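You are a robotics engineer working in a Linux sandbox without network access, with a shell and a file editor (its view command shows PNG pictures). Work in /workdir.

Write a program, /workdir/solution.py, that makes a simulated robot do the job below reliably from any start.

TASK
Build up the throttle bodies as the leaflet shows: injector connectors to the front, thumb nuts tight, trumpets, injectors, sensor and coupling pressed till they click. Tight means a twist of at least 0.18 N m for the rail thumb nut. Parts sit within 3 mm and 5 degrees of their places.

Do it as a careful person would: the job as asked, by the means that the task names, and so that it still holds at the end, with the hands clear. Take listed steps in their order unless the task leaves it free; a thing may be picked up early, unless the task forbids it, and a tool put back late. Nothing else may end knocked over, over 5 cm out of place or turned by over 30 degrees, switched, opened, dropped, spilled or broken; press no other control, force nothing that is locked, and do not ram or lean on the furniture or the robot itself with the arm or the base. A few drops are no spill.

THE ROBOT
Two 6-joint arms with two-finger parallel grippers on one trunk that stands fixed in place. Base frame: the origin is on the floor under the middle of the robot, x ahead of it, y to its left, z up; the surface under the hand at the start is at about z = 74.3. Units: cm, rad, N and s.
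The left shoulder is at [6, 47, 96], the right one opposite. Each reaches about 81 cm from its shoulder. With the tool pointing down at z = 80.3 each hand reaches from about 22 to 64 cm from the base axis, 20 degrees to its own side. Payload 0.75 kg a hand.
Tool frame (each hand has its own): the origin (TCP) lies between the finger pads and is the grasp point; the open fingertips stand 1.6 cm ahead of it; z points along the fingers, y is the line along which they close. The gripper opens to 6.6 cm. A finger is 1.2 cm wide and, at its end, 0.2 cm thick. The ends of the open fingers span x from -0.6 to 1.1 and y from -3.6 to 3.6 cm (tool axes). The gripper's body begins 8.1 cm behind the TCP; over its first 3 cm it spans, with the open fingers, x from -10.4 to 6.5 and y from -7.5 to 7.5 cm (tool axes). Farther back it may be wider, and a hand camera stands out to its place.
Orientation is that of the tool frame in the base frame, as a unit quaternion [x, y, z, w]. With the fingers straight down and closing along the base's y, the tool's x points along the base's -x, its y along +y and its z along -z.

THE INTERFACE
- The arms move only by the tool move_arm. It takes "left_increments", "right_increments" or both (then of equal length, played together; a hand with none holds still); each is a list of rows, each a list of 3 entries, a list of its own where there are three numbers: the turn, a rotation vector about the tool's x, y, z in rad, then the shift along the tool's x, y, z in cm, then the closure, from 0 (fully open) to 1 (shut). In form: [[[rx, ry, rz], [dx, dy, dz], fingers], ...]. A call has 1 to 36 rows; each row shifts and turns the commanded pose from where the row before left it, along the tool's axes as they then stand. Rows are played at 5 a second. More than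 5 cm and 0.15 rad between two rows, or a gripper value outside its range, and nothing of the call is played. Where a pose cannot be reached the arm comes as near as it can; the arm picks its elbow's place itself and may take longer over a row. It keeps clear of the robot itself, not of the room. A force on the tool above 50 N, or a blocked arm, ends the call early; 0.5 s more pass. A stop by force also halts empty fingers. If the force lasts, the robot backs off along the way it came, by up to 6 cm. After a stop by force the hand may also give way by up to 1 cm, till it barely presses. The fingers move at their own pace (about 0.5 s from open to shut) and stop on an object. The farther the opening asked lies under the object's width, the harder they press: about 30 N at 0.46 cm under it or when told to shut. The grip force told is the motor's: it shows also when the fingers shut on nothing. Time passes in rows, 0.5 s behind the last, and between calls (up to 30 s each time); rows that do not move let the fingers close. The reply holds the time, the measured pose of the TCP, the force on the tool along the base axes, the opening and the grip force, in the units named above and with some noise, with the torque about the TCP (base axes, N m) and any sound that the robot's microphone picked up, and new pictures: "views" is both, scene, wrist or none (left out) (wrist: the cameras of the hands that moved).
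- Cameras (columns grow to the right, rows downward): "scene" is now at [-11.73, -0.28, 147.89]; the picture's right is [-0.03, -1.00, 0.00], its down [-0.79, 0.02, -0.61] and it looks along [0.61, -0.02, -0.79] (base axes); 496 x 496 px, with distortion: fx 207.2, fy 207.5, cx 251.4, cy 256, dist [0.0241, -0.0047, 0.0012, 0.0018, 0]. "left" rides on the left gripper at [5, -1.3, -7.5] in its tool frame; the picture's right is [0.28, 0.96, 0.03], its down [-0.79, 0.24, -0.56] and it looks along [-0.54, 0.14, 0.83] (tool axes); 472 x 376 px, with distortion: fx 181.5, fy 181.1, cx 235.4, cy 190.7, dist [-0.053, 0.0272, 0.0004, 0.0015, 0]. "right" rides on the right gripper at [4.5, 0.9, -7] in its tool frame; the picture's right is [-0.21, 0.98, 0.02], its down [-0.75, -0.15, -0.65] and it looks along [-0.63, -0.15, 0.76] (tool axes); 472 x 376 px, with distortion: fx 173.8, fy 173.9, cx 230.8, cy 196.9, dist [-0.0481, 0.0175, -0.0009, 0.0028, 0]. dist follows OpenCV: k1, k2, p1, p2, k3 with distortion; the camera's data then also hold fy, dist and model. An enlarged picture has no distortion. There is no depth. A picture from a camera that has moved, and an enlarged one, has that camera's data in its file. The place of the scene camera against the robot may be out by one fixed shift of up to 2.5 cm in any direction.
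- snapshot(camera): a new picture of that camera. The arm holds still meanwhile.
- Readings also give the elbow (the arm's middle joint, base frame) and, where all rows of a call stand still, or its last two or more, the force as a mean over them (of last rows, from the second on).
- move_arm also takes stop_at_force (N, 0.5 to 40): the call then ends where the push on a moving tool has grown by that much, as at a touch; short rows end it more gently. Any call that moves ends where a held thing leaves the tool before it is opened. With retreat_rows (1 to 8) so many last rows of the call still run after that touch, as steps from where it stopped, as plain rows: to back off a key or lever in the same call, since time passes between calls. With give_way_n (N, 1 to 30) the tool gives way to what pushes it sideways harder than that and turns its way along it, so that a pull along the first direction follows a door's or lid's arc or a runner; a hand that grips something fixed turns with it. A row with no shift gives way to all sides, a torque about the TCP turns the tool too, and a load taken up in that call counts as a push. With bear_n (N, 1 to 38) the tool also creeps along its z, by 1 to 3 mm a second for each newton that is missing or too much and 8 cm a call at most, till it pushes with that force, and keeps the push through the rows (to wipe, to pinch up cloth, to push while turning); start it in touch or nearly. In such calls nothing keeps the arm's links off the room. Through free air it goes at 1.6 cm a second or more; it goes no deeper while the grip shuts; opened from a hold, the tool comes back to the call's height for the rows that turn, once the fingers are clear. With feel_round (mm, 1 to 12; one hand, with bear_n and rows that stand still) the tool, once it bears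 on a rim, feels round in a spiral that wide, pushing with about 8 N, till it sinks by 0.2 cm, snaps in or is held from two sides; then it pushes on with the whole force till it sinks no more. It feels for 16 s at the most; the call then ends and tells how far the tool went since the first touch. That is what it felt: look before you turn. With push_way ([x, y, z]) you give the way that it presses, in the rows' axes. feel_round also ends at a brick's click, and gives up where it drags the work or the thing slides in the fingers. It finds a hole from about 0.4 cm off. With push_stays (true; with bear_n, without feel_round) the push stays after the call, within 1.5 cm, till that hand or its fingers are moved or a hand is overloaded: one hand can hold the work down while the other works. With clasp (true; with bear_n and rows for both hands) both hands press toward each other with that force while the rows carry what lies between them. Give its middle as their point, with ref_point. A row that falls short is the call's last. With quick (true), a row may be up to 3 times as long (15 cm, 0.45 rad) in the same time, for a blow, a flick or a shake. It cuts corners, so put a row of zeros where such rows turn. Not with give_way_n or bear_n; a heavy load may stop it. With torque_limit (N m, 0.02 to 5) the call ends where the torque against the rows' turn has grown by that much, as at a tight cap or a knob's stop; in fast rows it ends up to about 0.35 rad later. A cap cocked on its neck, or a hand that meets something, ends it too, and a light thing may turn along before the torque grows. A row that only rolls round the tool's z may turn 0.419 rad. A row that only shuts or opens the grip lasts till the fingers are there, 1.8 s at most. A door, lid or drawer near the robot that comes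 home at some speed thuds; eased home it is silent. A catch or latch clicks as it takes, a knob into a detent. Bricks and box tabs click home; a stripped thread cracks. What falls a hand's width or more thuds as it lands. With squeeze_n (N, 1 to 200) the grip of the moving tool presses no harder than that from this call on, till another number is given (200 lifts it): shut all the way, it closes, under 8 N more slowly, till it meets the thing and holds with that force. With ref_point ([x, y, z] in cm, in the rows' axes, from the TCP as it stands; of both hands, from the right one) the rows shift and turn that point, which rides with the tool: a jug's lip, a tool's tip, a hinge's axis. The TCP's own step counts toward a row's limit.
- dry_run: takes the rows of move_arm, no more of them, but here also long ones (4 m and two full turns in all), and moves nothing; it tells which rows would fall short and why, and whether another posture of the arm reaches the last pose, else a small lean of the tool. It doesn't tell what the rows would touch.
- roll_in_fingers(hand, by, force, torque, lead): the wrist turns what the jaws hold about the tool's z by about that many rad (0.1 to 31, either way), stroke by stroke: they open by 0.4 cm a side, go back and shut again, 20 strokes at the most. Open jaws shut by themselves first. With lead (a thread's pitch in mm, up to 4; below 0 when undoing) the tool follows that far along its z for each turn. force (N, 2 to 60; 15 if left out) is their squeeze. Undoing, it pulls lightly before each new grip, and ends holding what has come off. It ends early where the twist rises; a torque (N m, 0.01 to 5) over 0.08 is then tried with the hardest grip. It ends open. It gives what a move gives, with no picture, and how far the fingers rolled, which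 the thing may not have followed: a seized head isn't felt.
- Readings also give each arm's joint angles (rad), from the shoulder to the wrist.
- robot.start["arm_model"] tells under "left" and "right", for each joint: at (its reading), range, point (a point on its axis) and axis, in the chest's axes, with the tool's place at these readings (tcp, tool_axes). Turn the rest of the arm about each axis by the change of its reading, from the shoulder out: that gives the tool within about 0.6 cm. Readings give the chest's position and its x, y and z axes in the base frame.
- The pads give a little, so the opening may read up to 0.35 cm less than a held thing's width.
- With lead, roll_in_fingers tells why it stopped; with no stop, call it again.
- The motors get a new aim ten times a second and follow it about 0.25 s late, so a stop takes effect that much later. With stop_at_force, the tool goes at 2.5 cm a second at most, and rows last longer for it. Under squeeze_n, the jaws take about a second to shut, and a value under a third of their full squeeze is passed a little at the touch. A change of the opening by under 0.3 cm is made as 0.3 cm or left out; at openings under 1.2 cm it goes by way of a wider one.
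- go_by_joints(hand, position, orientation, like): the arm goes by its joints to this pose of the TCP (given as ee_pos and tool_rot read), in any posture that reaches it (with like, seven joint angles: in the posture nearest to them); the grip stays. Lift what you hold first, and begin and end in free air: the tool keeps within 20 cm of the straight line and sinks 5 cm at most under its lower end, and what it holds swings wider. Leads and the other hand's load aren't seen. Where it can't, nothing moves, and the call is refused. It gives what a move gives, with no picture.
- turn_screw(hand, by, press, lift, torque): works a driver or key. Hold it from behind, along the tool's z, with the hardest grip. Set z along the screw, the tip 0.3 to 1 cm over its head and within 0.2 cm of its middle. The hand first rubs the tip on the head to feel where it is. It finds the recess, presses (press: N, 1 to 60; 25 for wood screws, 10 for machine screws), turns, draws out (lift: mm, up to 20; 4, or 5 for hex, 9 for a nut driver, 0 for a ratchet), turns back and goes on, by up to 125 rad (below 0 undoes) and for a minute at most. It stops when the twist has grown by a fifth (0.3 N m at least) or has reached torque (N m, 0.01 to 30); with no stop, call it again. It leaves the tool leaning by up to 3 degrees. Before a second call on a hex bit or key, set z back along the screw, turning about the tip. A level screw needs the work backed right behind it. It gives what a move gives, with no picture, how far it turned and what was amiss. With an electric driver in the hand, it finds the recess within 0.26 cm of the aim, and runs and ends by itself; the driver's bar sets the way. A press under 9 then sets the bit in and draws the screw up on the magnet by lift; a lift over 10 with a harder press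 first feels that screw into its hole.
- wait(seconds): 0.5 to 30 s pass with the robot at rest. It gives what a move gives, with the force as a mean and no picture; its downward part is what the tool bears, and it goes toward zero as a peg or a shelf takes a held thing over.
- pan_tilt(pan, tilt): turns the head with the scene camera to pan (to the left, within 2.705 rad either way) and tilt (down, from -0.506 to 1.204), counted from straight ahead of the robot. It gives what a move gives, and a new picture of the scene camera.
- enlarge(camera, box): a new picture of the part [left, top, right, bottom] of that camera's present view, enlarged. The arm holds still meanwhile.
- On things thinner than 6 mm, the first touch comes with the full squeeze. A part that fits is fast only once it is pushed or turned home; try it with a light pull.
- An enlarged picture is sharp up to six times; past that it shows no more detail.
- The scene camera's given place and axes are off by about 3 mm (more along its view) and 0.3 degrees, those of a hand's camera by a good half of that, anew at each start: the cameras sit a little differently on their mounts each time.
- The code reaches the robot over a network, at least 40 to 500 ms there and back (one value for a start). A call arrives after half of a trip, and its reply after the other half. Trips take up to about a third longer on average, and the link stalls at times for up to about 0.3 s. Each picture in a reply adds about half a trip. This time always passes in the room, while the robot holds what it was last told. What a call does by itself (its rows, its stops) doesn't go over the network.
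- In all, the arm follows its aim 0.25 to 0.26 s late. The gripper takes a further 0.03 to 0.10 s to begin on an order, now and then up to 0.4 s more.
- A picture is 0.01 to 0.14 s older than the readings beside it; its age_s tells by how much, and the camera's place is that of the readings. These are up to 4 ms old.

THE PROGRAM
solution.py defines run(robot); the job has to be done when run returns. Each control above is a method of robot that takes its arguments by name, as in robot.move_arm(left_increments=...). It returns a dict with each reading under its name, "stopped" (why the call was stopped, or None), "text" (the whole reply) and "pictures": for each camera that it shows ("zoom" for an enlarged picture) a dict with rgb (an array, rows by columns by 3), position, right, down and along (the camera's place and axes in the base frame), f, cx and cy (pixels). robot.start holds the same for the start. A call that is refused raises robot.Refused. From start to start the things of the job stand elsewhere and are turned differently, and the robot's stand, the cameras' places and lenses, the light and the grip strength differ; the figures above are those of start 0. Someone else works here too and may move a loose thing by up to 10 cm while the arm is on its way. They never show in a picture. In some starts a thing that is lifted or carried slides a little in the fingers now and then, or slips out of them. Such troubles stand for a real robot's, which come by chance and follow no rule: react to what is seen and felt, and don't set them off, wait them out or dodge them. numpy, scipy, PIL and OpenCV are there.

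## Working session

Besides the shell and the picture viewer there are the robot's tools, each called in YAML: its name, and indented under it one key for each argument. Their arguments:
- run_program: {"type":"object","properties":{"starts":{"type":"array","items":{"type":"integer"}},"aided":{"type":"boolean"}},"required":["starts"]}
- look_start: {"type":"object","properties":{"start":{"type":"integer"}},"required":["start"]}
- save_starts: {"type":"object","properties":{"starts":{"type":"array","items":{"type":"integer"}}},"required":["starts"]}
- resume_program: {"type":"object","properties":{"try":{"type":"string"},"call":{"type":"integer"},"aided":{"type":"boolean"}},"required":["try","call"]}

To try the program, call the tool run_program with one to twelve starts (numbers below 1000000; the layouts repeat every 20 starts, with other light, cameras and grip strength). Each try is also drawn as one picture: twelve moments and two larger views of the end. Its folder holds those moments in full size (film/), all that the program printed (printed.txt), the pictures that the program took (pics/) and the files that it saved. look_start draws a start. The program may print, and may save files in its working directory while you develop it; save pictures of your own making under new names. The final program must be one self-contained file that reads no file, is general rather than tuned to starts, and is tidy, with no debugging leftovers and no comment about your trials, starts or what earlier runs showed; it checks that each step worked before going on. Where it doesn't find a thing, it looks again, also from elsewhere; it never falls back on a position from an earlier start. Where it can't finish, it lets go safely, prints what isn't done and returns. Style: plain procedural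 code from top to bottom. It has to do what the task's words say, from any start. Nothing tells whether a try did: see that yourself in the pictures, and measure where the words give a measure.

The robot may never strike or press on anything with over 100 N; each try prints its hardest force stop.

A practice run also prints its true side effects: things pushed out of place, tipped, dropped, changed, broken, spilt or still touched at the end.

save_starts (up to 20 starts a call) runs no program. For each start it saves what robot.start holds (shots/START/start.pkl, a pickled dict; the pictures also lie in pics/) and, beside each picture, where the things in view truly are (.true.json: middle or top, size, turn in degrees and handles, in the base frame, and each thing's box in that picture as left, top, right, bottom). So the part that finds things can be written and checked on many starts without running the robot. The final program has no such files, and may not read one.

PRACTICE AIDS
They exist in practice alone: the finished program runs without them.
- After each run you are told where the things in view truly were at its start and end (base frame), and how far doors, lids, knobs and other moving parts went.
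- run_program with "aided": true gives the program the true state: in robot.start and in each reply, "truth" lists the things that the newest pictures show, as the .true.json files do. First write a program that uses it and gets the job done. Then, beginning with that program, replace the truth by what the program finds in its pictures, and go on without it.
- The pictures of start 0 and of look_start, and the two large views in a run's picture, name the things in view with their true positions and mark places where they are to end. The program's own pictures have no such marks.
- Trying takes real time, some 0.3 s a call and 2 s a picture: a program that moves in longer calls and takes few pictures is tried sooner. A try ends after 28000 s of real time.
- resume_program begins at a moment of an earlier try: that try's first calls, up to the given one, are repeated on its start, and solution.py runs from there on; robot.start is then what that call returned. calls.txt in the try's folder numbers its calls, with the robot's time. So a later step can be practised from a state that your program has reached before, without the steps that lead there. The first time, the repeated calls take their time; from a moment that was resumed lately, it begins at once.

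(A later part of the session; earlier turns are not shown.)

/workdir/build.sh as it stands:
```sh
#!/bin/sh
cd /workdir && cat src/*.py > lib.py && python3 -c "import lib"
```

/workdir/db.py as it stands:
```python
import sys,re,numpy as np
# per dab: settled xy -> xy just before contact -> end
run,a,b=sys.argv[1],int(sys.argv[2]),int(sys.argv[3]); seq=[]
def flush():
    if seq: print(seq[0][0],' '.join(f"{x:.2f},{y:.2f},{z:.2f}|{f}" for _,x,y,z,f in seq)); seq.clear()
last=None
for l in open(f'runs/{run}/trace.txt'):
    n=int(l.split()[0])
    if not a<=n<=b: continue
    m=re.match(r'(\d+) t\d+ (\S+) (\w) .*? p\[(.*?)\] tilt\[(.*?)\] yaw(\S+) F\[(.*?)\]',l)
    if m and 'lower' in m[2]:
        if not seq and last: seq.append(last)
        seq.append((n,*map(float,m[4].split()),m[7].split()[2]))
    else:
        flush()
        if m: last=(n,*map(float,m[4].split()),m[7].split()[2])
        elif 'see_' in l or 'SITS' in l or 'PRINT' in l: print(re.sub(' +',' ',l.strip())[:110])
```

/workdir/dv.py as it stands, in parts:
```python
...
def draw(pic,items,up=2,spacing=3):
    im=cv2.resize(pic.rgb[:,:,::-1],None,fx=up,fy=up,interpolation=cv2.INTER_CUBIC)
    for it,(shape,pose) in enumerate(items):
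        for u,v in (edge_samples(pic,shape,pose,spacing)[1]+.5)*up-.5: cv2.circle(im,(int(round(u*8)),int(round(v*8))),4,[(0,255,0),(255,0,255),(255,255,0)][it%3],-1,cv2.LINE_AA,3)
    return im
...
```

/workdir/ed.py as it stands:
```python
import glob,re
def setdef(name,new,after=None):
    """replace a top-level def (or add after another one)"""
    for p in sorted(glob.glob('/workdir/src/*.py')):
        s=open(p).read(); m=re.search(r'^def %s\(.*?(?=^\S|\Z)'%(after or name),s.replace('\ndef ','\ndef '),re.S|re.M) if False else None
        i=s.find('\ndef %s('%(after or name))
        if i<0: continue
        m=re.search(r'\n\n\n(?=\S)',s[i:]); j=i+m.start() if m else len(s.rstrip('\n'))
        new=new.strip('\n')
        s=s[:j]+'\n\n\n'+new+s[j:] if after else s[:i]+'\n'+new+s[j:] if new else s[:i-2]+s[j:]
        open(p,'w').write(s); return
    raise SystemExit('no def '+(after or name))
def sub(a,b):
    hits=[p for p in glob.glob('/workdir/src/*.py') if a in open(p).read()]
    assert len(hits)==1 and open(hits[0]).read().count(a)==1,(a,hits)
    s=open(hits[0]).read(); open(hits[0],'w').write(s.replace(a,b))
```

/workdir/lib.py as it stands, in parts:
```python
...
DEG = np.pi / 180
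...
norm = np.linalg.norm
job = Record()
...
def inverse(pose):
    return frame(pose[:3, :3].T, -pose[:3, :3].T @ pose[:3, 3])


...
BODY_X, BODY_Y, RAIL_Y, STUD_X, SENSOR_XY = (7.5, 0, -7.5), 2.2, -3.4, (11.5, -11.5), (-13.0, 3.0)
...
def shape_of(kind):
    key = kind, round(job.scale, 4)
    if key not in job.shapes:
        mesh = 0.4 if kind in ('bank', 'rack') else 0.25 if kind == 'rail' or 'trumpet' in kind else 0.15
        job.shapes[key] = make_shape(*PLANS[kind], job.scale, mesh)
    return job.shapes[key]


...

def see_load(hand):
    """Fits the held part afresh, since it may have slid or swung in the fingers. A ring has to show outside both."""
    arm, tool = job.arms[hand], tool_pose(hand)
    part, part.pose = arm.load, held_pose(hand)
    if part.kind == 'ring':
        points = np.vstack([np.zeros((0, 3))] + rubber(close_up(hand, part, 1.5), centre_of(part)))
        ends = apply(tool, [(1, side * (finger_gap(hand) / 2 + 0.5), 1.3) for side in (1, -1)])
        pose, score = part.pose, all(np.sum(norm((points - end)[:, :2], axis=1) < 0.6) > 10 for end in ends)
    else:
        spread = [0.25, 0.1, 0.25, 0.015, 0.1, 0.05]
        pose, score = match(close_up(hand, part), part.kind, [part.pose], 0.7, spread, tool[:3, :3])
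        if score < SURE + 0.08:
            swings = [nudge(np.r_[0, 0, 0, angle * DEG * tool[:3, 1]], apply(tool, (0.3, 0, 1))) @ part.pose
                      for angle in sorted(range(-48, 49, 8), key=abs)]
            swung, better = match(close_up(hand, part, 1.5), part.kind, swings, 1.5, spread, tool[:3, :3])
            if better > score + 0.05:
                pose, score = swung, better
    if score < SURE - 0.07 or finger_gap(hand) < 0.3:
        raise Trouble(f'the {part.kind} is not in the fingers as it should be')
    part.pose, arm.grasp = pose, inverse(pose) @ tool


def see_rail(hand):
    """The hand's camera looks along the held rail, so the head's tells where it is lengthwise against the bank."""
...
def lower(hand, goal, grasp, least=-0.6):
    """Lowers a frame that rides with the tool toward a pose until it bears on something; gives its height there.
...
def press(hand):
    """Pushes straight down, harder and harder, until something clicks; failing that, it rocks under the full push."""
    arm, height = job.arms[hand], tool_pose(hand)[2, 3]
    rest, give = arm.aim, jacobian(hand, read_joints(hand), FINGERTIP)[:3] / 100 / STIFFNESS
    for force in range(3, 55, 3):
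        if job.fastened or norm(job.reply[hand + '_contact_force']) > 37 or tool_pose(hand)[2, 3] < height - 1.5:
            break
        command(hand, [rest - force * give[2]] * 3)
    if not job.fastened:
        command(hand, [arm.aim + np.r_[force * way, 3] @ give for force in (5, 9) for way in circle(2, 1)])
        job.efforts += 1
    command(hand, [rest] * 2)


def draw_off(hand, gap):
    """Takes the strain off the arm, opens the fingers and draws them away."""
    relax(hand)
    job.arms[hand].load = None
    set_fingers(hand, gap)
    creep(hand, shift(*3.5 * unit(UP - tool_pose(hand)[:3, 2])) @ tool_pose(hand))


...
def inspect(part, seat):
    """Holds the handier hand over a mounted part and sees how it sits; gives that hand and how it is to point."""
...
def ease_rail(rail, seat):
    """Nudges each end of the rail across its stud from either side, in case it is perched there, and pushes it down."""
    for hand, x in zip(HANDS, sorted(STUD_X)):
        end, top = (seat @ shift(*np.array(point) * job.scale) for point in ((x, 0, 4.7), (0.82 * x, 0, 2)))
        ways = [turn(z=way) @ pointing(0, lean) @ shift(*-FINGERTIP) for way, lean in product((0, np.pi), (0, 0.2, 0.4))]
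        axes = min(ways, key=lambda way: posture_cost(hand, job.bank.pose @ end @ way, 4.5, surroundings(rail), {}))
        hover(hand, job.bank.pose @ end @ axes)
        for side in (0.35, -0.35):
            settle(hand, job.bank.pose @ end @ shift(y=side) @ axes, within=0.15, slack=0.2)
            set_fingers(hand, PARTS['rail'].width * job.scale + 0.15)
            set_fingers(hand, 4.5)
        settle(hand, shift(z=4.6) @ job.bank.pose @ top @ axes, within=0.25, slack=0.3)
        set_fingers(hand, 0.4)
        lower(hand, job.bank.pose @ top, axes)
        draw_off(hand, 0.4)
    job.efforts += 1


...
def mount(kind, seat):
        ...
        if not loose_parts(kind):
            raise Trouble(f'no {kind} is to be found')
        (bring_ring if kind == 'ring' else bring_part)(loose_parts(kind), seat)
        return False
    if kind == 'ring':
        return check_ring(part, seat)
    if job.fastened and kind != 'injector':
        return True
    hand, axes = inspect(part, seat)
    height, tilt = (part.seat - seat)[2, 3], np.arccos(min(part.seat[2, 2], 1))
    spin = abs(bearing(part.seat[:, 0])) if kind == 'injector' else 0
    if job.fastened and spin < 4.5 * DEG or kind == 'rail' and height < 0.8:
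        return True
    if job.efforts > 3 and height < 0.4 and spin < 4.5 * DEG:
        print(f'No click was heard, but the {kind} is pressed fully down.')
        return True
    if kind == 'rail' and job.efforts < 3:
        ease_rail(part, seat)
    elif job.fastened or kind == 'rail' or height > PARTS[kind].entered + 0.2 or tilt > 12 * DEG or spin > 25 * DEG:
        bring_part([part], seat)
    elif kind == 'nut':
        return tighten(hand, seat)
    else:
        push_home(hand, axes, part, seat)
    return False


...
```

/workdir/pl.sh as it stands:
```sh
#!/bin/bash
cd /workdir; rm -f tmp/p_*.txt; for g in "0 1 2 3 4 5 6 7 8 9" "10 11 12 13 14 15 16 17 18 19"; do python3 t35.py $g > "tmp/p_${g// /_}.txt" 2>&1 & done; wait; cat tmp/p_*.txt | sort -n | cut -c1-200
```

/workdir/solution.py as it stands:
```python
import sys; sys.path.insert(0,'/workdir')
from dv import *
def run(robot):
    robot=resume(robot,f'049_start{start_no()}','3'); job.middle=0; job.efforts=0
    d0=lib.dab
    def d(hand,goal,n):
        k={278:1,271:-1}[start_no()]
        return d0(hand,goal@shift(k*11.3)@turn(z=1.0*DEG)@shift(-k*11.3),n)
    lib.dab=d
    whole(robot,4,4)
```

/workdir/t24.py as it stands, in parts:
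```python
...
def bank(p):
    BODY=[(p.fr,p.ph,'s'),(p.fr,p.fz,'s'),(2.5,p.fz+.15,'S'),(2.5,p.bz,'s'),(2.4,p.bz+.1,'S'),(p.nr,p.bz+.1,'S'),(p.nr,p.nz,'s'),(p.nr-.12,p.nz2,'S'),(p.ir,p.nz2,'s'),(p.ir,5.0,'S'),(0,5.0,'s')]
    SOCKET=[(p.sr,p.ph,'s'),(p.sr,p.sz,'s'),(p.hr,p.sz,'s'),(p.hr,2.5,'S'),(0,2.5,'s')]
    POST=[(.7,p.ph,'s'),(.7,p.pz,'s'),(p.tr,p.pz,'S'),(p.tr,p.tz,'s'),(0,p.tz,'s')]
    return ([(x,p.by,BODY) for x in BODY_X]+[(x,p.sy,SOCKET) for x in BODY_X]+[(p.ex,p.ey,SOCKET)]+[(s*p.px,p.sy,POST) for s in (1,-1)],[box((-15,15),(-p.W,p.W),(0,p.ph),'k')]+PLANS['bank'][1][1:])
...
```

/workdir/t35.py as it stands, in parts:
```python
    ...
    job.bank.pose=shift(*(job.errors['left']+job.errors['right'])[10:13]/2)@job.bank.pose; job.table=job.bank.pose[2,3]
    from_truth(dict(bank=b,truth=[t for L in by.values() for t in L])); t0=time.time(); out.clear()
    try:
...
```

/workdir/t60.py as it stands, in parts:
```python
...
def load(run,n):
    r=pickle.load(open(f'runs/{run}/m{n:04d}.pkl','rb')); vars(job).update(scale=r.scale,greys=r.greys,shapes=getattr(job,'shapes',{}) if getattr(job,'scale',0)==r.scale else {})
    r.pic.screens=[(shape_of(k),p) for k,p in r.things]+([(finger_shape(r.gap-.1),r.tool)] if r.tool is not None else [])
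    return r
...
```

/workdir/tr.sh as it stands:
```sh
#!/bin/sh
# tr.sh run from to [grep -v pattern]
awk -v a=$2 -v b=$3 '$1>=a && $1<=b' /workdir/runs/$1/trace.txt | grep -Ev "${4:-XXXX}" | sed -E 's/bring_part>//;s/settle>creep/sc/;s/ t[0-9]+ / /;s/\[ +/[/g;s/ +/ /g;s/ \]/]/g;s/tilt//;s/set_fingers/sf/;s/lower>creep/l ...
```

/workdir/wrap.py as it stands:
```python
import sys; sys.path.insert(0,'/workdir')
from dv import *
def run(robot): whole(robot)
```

View /workdir/tmp/a.png

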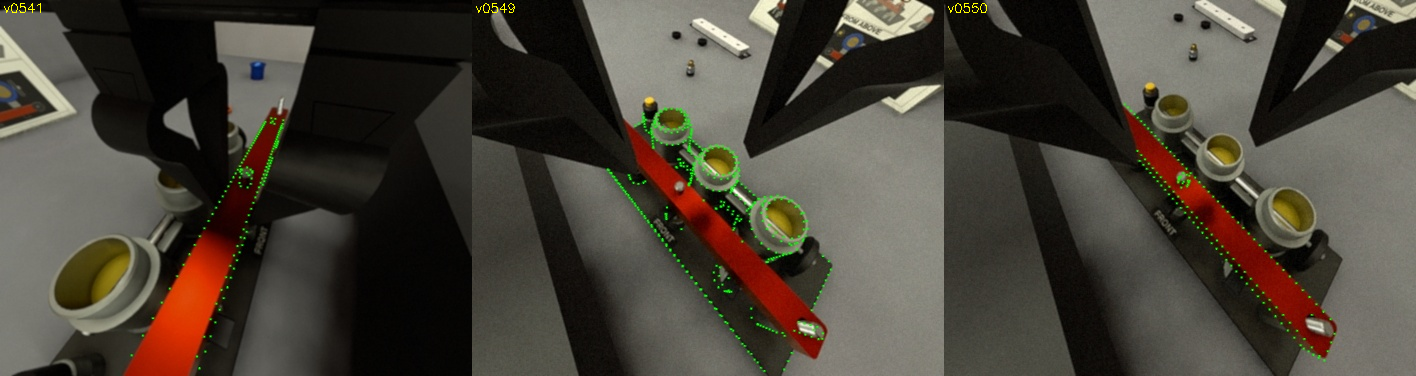

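```bash
cd /workdir && cat t60.py | head -20; sed -n '/^def colour_maps/,/^def screen/p;/^def find_edges/,/^def rubber/p' src/c_vision.py | head -120; grep -n "^HUES" -A3 src/*.py
```

```text
from dv import *
import sys
def load(run,n):
    r=pickle.load(open(f'runs/{run}/m{n:04d}.pkl','rb')); vars(job).update(scale=r.scale,greys=r.greys,shapes=getattr(job,'shapes',{}) if getattr(job,'scale',0)==r.scale else {})
    r.pic.screens=[(shape_of(k),p) for k,p in r.things]+([(finger_shape(r.gap-.1),r.tool)] if r.tool is not None else [])
    return r
if __name__=='__main__':
    r=load('048_start251',436); ims=[]
    for g in r.guesses[:3]:
        p,q=lib.match(r.pic,'rail',[g],*r.args[0]); print(step_of(p@inverse(g),g[:3,3])*[1,1,1,57,57,57],q)
        ims.append(draw(r.pic,[(shape_of('rail'),p),(shape_of('rail'),g)],1,7)[::-1,::-1])
    cv2.imwrite('tmp/a.png',np.hstack(ims))
def colour_maps(picture):
    """How surely each pixel has each of the telling colours."""
    if 'colours' not in picture.maps:
        image = cv2.GaussianBlur((picture.rgb / job.greys[picture.camera]).astype(np.float32), (0, 0), 0.8)
        hue, saturation, value = cv2.split(cv2.cvtColor(image, cv2.COLOR_RGB2HSV))
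        vivid = np.clip((saturation * value / (value + 0.15) - 0.12) / 0.15, 0, 1)
        maps = {colour: vivid * np.clip(3 - 2 * abs((hue - middle + 180) % 360 - 180) / width, 0, 1)
                for colour, (middle, width) in HUES.items()}
        dark = np.clip((0.6 - value) / 0.15, 0, 1)
        picture.maps['colours'] = dict(maps, k=dark * (1 - vivid), s=(1 - dark) * (1 - vivid))
    return picture.maps['colours']


def in_view(picture, shape, pose, points):
    """Which points of a shape show: in the picture, and behind neither the shape nor one of the picture's screens."""
    world, eye = apply(pose, points), picture.pose[:3, 3]
    pixels = project(picture, world)
    shown = ((pixels > 2) & (pixels < np.array(picture.rgb.shape[1::-1]) - 3)).all(1)
    for body, place in [(shape, pose)] + picture.screens:
        near = shown & (norm(np.cross(unit(world - eye), apply(place, body.centre) - eye), axis=1) < body.radius)
        if near.any():
            back = inverse(place)
            shown[near] = ~hidden(body, apply(back, world[near]), apply(back, eye))
    return shown


def plainness(picture, shape, pose):
    """1 for a shape in plain view, less for one of which little shows."""
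    return min(1, 0.4 + 2.5 * in_view(picture, shape, pose, shape.skin[::len(shape.skin) // 400 * 2 + 1]).mean())


def edge_samples(picture, shape, pose, spacing=4):
    """World points, pixels and pixel normals of the edges that a shape should show."""
    eye = apply(inverse(pose), picture.pose[:3, 3])
    pixel = norm(eye - shape.centre) / picture.f
    points, tangents = contour(shape, eye, max(1, round(3 * spacing * pixel / shape.mesh)))
    shown = in_view(picture, shape, pose, points)
    world = apply(pose, points[shown])
    pixels = project(picture, world)
    run = project(picture, apply(pose, (points + pixel * tangents)[shown])) - pixels
    keep = norm(run, axis=1) > 0.25
    return world[keep], pixels[keep], unit(run[keep, ::-1] * (1, -1))


def nearest_edges(picture, pixels, normals, reach):
    """How far along each normal the likeliest edge lies, and its weight."""
    steps = np.arange(-reach, reach + 0.1, 0.5)
    x, y = ((pixels[:, k, None] + steps * normals[:, k, None]).astype(np.float32) for k in (0, 1))
    gx, gy = (cv2.remap(g, x, y, cv2.INTER_CUBIC) for g in gradients(picture))
    nx, ny = normals.T[:, :, None, None]
    across, along = norm(gx * nx + gy * ny, axis=2), norm(gx * ny - gy * nx, axis=2)
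    left, mid, right = across[:, :-2], across[:, 1:-1], across[:, 2:]
    weight = ((mid >= left) & (mid > right) & (mid > 0.025) & (along[:, 1:-1] < 0.5 * mid)) * mid / (mid + 0.08)
    offset = steps[1:-1] + 0.25 * np.clip((left - right) / np.minimum(left - 2 * mid + right, -1e-9), -1, 1)
    best = np.arange(len(pixels)), (weight * np.exp(-0.5 * (offset / (0.6 * reach)) ** 2)).argmax(1)
    return offset[best], weight[best]


def fit(pictures, shape, pose, spread, axes=np.eye(3), expected=None, reaches=(8, 6, 4, 3, 2, 2)):
    """Fits a pose to the edges in pictures. The spread tells how far it may shift along and turn about the axes.

    Gives the pose, the share of its edges that were found, and the information on a nudge about the shape's centre.
    """
    expected = pose if expected is None else expected
    both = np.kron(np.eye(2), axes)
    prior = both @ np.diag(1 / np.square(spread)) @ both.T
    for reach in reaches:
        pivot = apply(pose, shape.centre)
        rows = []
        for picture in pictures:
            world, pixels, normals = edge_samples(picture, shape, pose)
            if len(world):
                slopes = [((project(picture, apply(nudge(step, pivot), world)) - pixels) * normals).sum(1) / 1e-4
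                          for step in 1e-4 * np.eye(6)]
                rows.append(np.array([*slopes, *nearest_edges(picture, pixels, normals, reach)]))
        if not rows:
            return pose, 0.0, prior
        rows = np.hstack(rows)
        slopes, offsets, step = rows[:6], rows[6], np.zeros(6)
        pull = prior @ step_of(expected @ inverse(pose), pivot)
        for width in (0.5, 0.5, 0.25, 0.25, 0.25):
            weights = 0.3 * rows[7] / (1 + ((offsets - step @ slopes) / (width * reach)) ** 2) ** 2
            information = (slopes * weights) @ slopes.T + prior
            step = np.linalg.solve(information, slopes @ (weights * offsets) + pull)
        pose = nudge(step, pivot) @ pose
    return pose, np.mean((rows[7] > 0) & (abs(offsets - step @ slopes) < reaches[-1] / 2)), information


def best_shift(layers, reach, stride):
    """The pixel shift at which points collect most from their maps; a layer is (map, pixels, weight)."""
    reach = int(reach / stride + 1) * stride
    total = np.zeros((2 * reach // stride + 1,) * 2, np.float32)
    for image, pixels, weight in layers:
        if len(pixels):
            padded = cv2.copyMakeBorder(image, reach, reach, reach, reach, cv2.BORDER_CONSTANT)
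            total += weight * sum(padded[v:v + 2 * reach + 1:stride, u:u + 2 * reach + 1:stride]
                                  for u, v in pixels.round().astype(int))
    return np.array(np.unravel_index(total.argmax(), total.shape))[::-1] * stride - reach, total.max()


def edge_layers(picture, shape, pose, spacing):
    _, pixels, normals = edge_samples(picture, shape, pose, spacing)
    ways = np.round(bearing(normals.T) / (np.pi / 8)) % 8
    return [(image, pixels[ways == k], 1 / (len(pixels) + 5)) for k, image in enumerate(edge_maps(picture))]


def colour_layers(picture, shape, pose):
    maps = colour_maps(picture)
    picks = np.flatnonzero(np.isin(shape.colours, list(maps)))
    picks = picks[::len(picks) // 400 * 2 + 1]
    picks = picks[in_view(picture, shape, pose, shape.skin[picks])]
    pixels = [project(picture, apply(pose, shape.skin[picks[shape.colours[picks] == colour]])) for colour in maps]
    total = sum(np.sqrt(len(some)) for some in pixels) + 0.5
    return [(image, some, 1 / total / np.sqrt(len(some))) for image, some in zip(maps.values(), pixels) if len(some)]


def swing(picture, point, pixels):
    """The turn about the camera that moves a point's image by so many pixels."""
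    eye = picture.pose[:3, 3]
    axis = np.cross(unit(point - eye), sight(picture, project(picture, point) + pixels))
src/c_vision.py:3:HUES = {'r': (2, 12), 'o': (19, 11), 'a': (31, 17), 'y': (44, 14), 'g': (130, 40), 'b': (220, 25)}
src/c_vision.py-4-SURE = 0.52
src/c_vision.py-5-
src/c_vision.py-6-
```

```bash
cd /workdir && cat > t73.py <<'E'
from t60 import *
ims=[]
for n in (505,513,516,521):
    r=load('052_start271',n); sh=shape_of('rail'); G=inverse(r.tool)@r.pose
    print(n,'in tool',G[:3,3],np.degrees(G[2,:2]),'guess',(inverse(r.tool)@r.guesses[0])[:3,3],r.q)
    ims.append(draw(r.pic,[(sh,r.pose)],2,5)[::-1,::-1])
cv2.imwrite('tmp/a.png',cv2.resize(np.vstack([np.hstack(ims[:2]),np.hstack(ims[2:])]),None,fx=.7,fy=.7,interpolation=cv2.INTER_AREA))
E
rm -f tmp/a.png; python3 t73.py
```

```text
505 in tool [-1.94  0.28  8.4 ] [ 0.12 -0.21] guess [-1.46  0.14  7.57] 0.8434740761627318
513 in tool [-1.6   0.12  2.28] [4.15 0.65] guess [-1.76  0.06  2.84] 0.785294559239821
516 in tool [-1.46  0.08  2.15] [5.24 0.76] guess [-1.6   0.12  2.28] 0.7378016318520775
521 in tool [-1.    0.04  2.04] [5.67 0.85] guess [-1.03  0.05  1.87] 0.7182369635183533
```

View /workdir/tmp/a.png

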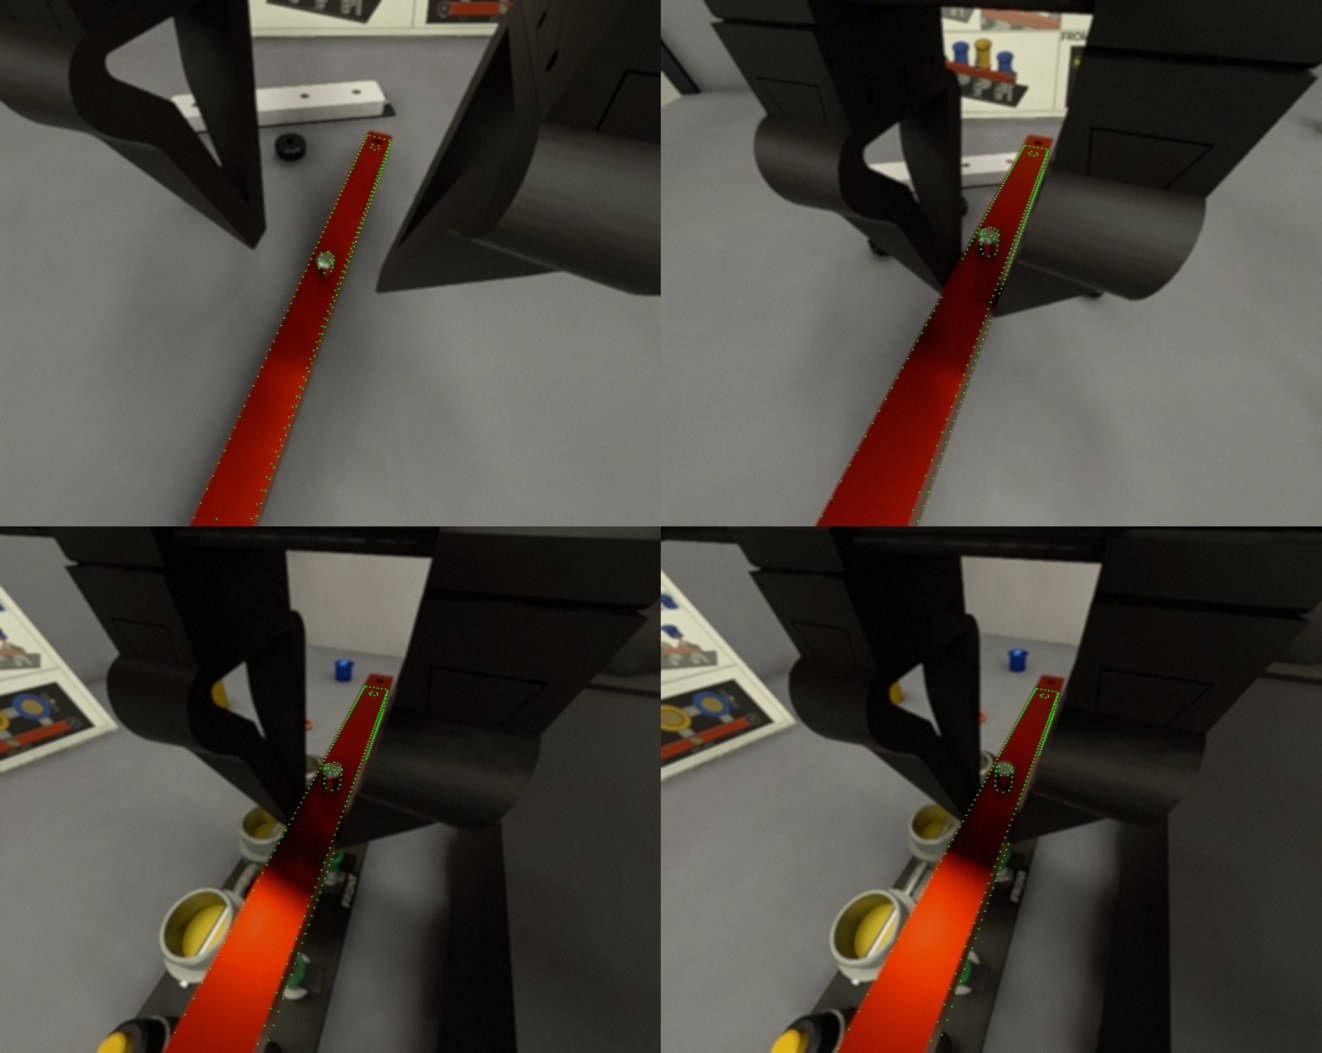

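```bash
cd /workdir && python3 - <<'E'
from ed import *
sub("""    see_load(hand)
    offset = inverse(goal) @ part.pose
    if part.kind == 'rail':
        return offset[2, 3] - abs(offset[2, 0]) * STUD_X[0] < data.entered * job.scale
    return height < data.entered * job.scale and norm(offset[:2, 3]) < 0.65
""","""    see_load(hand)
    if part.kind != 'rail':
        return height < data.entered * job.scale and norm((part.pose - goal)[:2, 3]) < 0.65
    see_rail(hand)
    offset = inverse(goal) @ part.pose
    return min(height, offset[2, 3] - abs(offset[2, 0]) * STUD_X[0] + 0.2) < data.entered * job.scale
""")
sub("""    hand, axes = inspect(part, seat)
    height, tilt""","""    felt = (part.seat - seat)[2, 3]
    hand, axes = inspect(part, seat)
    height, tilt""")
sub("""    if job.fastened and spin < 4.5 * DEG or kind == 'rail' and height < 0.8:
        return True""","""    if kind == 'rail' and job.efforts < 3:
        return max(felt, height) < 0.8 and not job.efforts or ease_rail(part, seat)
    if job.fastened and spin < 4.5 * DEG:
        return True""")
sub("""    if kind == 'rail' and job.efforts < 3:
        ease_rail(part, seat)
    elif job.fastened or""","""    if job.fastened or""")
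sub('''    """Nudges each end of the rail across its stud from either side, in case it is perched there, and pushes it down."""
''','''    """Nudges each end of the rail across its stud, in case it is perched there, and pushes it down.

    Tells whether both ends are then felt to lie on their posts.
    """
    job.efforts, heights = job.efforts + 1, []
''')
sub("""        lower(hand, job.bank.pose @ top, axes)
        draw_off(hand, 0.4)
    job.efforts += 1
""","""        heights.append(lower(hand, job.bank.pose @ top, axes, -1))
        draw_off(hand, 0.4)
    return np.abs(heights).max() < 0.7
""")
E
./build.sh
```

```text
(no output)
```

resume_program:
  try: "049_start278"
  call: 403

```text
start 278: the program ran to its end; ended at 895 s after 146 calls; force stops 0; side effects: none; picture: runs/053_start278/film.png
truly, at the start (base frame, cm): trumpet seal ring middle [36.2, -4.8, 73.6]; trumpet seal ring middle [31.4, -38.0, 73.6]; trumpet seal ring middle [68.7, -22.9, 73.6]; fuel rail middle [32.9, 37.2, 74.8], turned -180.0 degrees; short intake trumpet middle [59.7, -36.3, 75.2], turned 104.0 degrees; green injector middle [54.9, 27.4, 76.5], turned -84.0 degrees; long intake trumpet middle [56.3, -51.1, 76.3], turned 95.0 degrees; green injector middle [55.4, 22.6, 76.5], turned -84.0 degrees; short intake trumpet middle [54.6, -28.5, 75.2], turned -63.0 degrees; green injector middle [55.9, 17.8, 76.5], turned -84.0 degrees; air pressure sensor middle [55.0, 32.2, 75.9], turned -84.0 degrees; fuel coupling middle [40.7, 29.9, 74.1], turned 44.0 degrees; rail thumb nut middle [34.6, 15.2, 74.0], turned 48.0 degrees; rail thumb nut middle [44.6, 13.6, 74.0], turned 116.0 degrees; throttle body bank middle [52.6, -5.7, 78.4], turned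 -61.0 degrees
truly, at the end (base frame, cm): trumpet seal ring middle [44.0, -31.4, 73.6]; trumpet seal ring middle [31.4, -38.0, 73.6]; trumpet seal ring middle [68.7, -22.9, 73.6]; fuel rail middle [28.2, -4.3, 81.6], turned 91.0 degrees; short intake trumpet middle [59.7, -36.3, 75.2], turned 104.0 degrees; green injector middle [27.6, 3.3, 78.3], turned -89.0 degrees; long intake trumpet middle [56.3, -51.1, 76.3], turned 95.0 degrees; green injector middle [27.7, -4.3, 78.3], turned -90.0 degrees; short intake trumpet middle [54.6, -28.5, 75.2], turned -63.0 degrees; green injector middle [27.7, -11.9, 78.3], turned -89.0 degrees; air pressure sensor middle [34.5, 9.0, 77.7], turned 126.0 degrees; fuel coupling middle [40.7, 29.9, 74.1], turned 44.0 degrees; rail thumb nut middle [35.6, 21.3, 74.0], turned 48.0 degrees; rail thumb nut middle [44.6, 13.6, 74.0], turned 116.0 degrees
done 549 real 216 cpu 17
```

```bash
cd /workdir && python3 db.py 053_start278 400 900 | grep -v "see_bank\|see_rail\|see_loose" | sed -E 's/-?[0-9.]+,-?[0-9.]+,([0-9.]+\|)/\1/g' | cut -c1-200;  ./tr.sh 053_start278 400 900 | grep -E "ease_rail>(sf)" | sed -E 's/ease_rail>//;s/\] \[.*yaw[-0-9.]*/]/;s/ T.*//' | cut -c1-80 | paste - - | head -12
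```

```text
422 SEE see_load l rail [ 0.07 0.21 0.22 0.9 1.82 -0.41] q 0.86
425 SEE see_load l rail [-0.02 0.03 0.06 0.51 -0.19 0.01] q 0.85
430 SEE see_load l rail [-0. -0.16 -0.17 -0.29 -0.18 -0.07] q 0.84
435 10.98|2 10.82|-1 10.54|0 10.27|1 10.06|3 10.04|9
442 SEE see_load l rail [ 0.04 -0.16 0.19 1.74 -0.17 -0.07] q 0.85
447 SEE see_load l rail [-0.01 -0.25 0.14 1.52 -0.28 -0.12] q 0.83
452 10.99|1 10.52|0 10.34|1 10.22|2 10.20|4 9.99|3 9.93|6 9.73|6 9.34|5 9.32|9 9.31|10
464 SEE see_load l rail [ 0.01 -0.05 -0.19 7.86 -0.01 -0.19] q 0.86
475 SITS rail [ 0.12 -3.84 9.27] [2.9 2.9] 2.0
495 13.40|-3 13.24|2 12.96|3 12.40|2 12.07|2 11.69|2 11.33|1 10.96|2 10.71|2 10.43|2 10.09|2 9.67|2 9.20|2 9.15|3 8.86|3 8.85|8 8.85|14
530 13.59|2 13.09|1 12.95|3 12.64|3 12.09|1 11.80|2 11.41|2 11.07|3 10.66|2 10.34|2 9.82|2 9.61|3 9.33|3 8.94|2 8.94|9
487 sf l - p[-11.48 -3.03 11.57] F[-1 1 1] gap2.13 g0.2	488 sf l - p[-11.5 -2.97 11.56] F[0 0 2] gap4.53 g0.0
491 sf l - p[-11.45 -3.69 11.57] F[0 0 2] gap2.13 g0.0	492 sf l - p[-11.44 -3.71 11.54] F[0 1 2] gap4.53 g0.1
495 sf l - p[-9.35 -3.29 13.4] F[2 -3 -3] gap0.44 g0.1	522 sf r - p[11.54 -2.84 11.46] F[2 2 -3] gap2.18 g0.0
523 sf r - p[11.52 -2.89 11.46] F[3 5 -2] gap4.49 g0.0	526 sf r - p[11.5 -3.71 11.51] F[4 5 -2] gap2.18 g0.1
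527 sf r - p[11.5 -3.71 11.51] F[4 5 -2] gap4.49 g0.0	530 sf r - p[9.47 -3.18 13.59] F[0 0 2] gap0.35 g0.0
```

```bash
cd /workdir && sed -i 's/t0=time.time(); out.clear()$/t0=time.time(); out.clear(); job.middle=None/' t35.py && ./pl.sh | grep -c . ; grep -h "!\|Error" tmp/p_*.txt | cut -c1-200; cp wrap.py solution.py
```

```text
20
```

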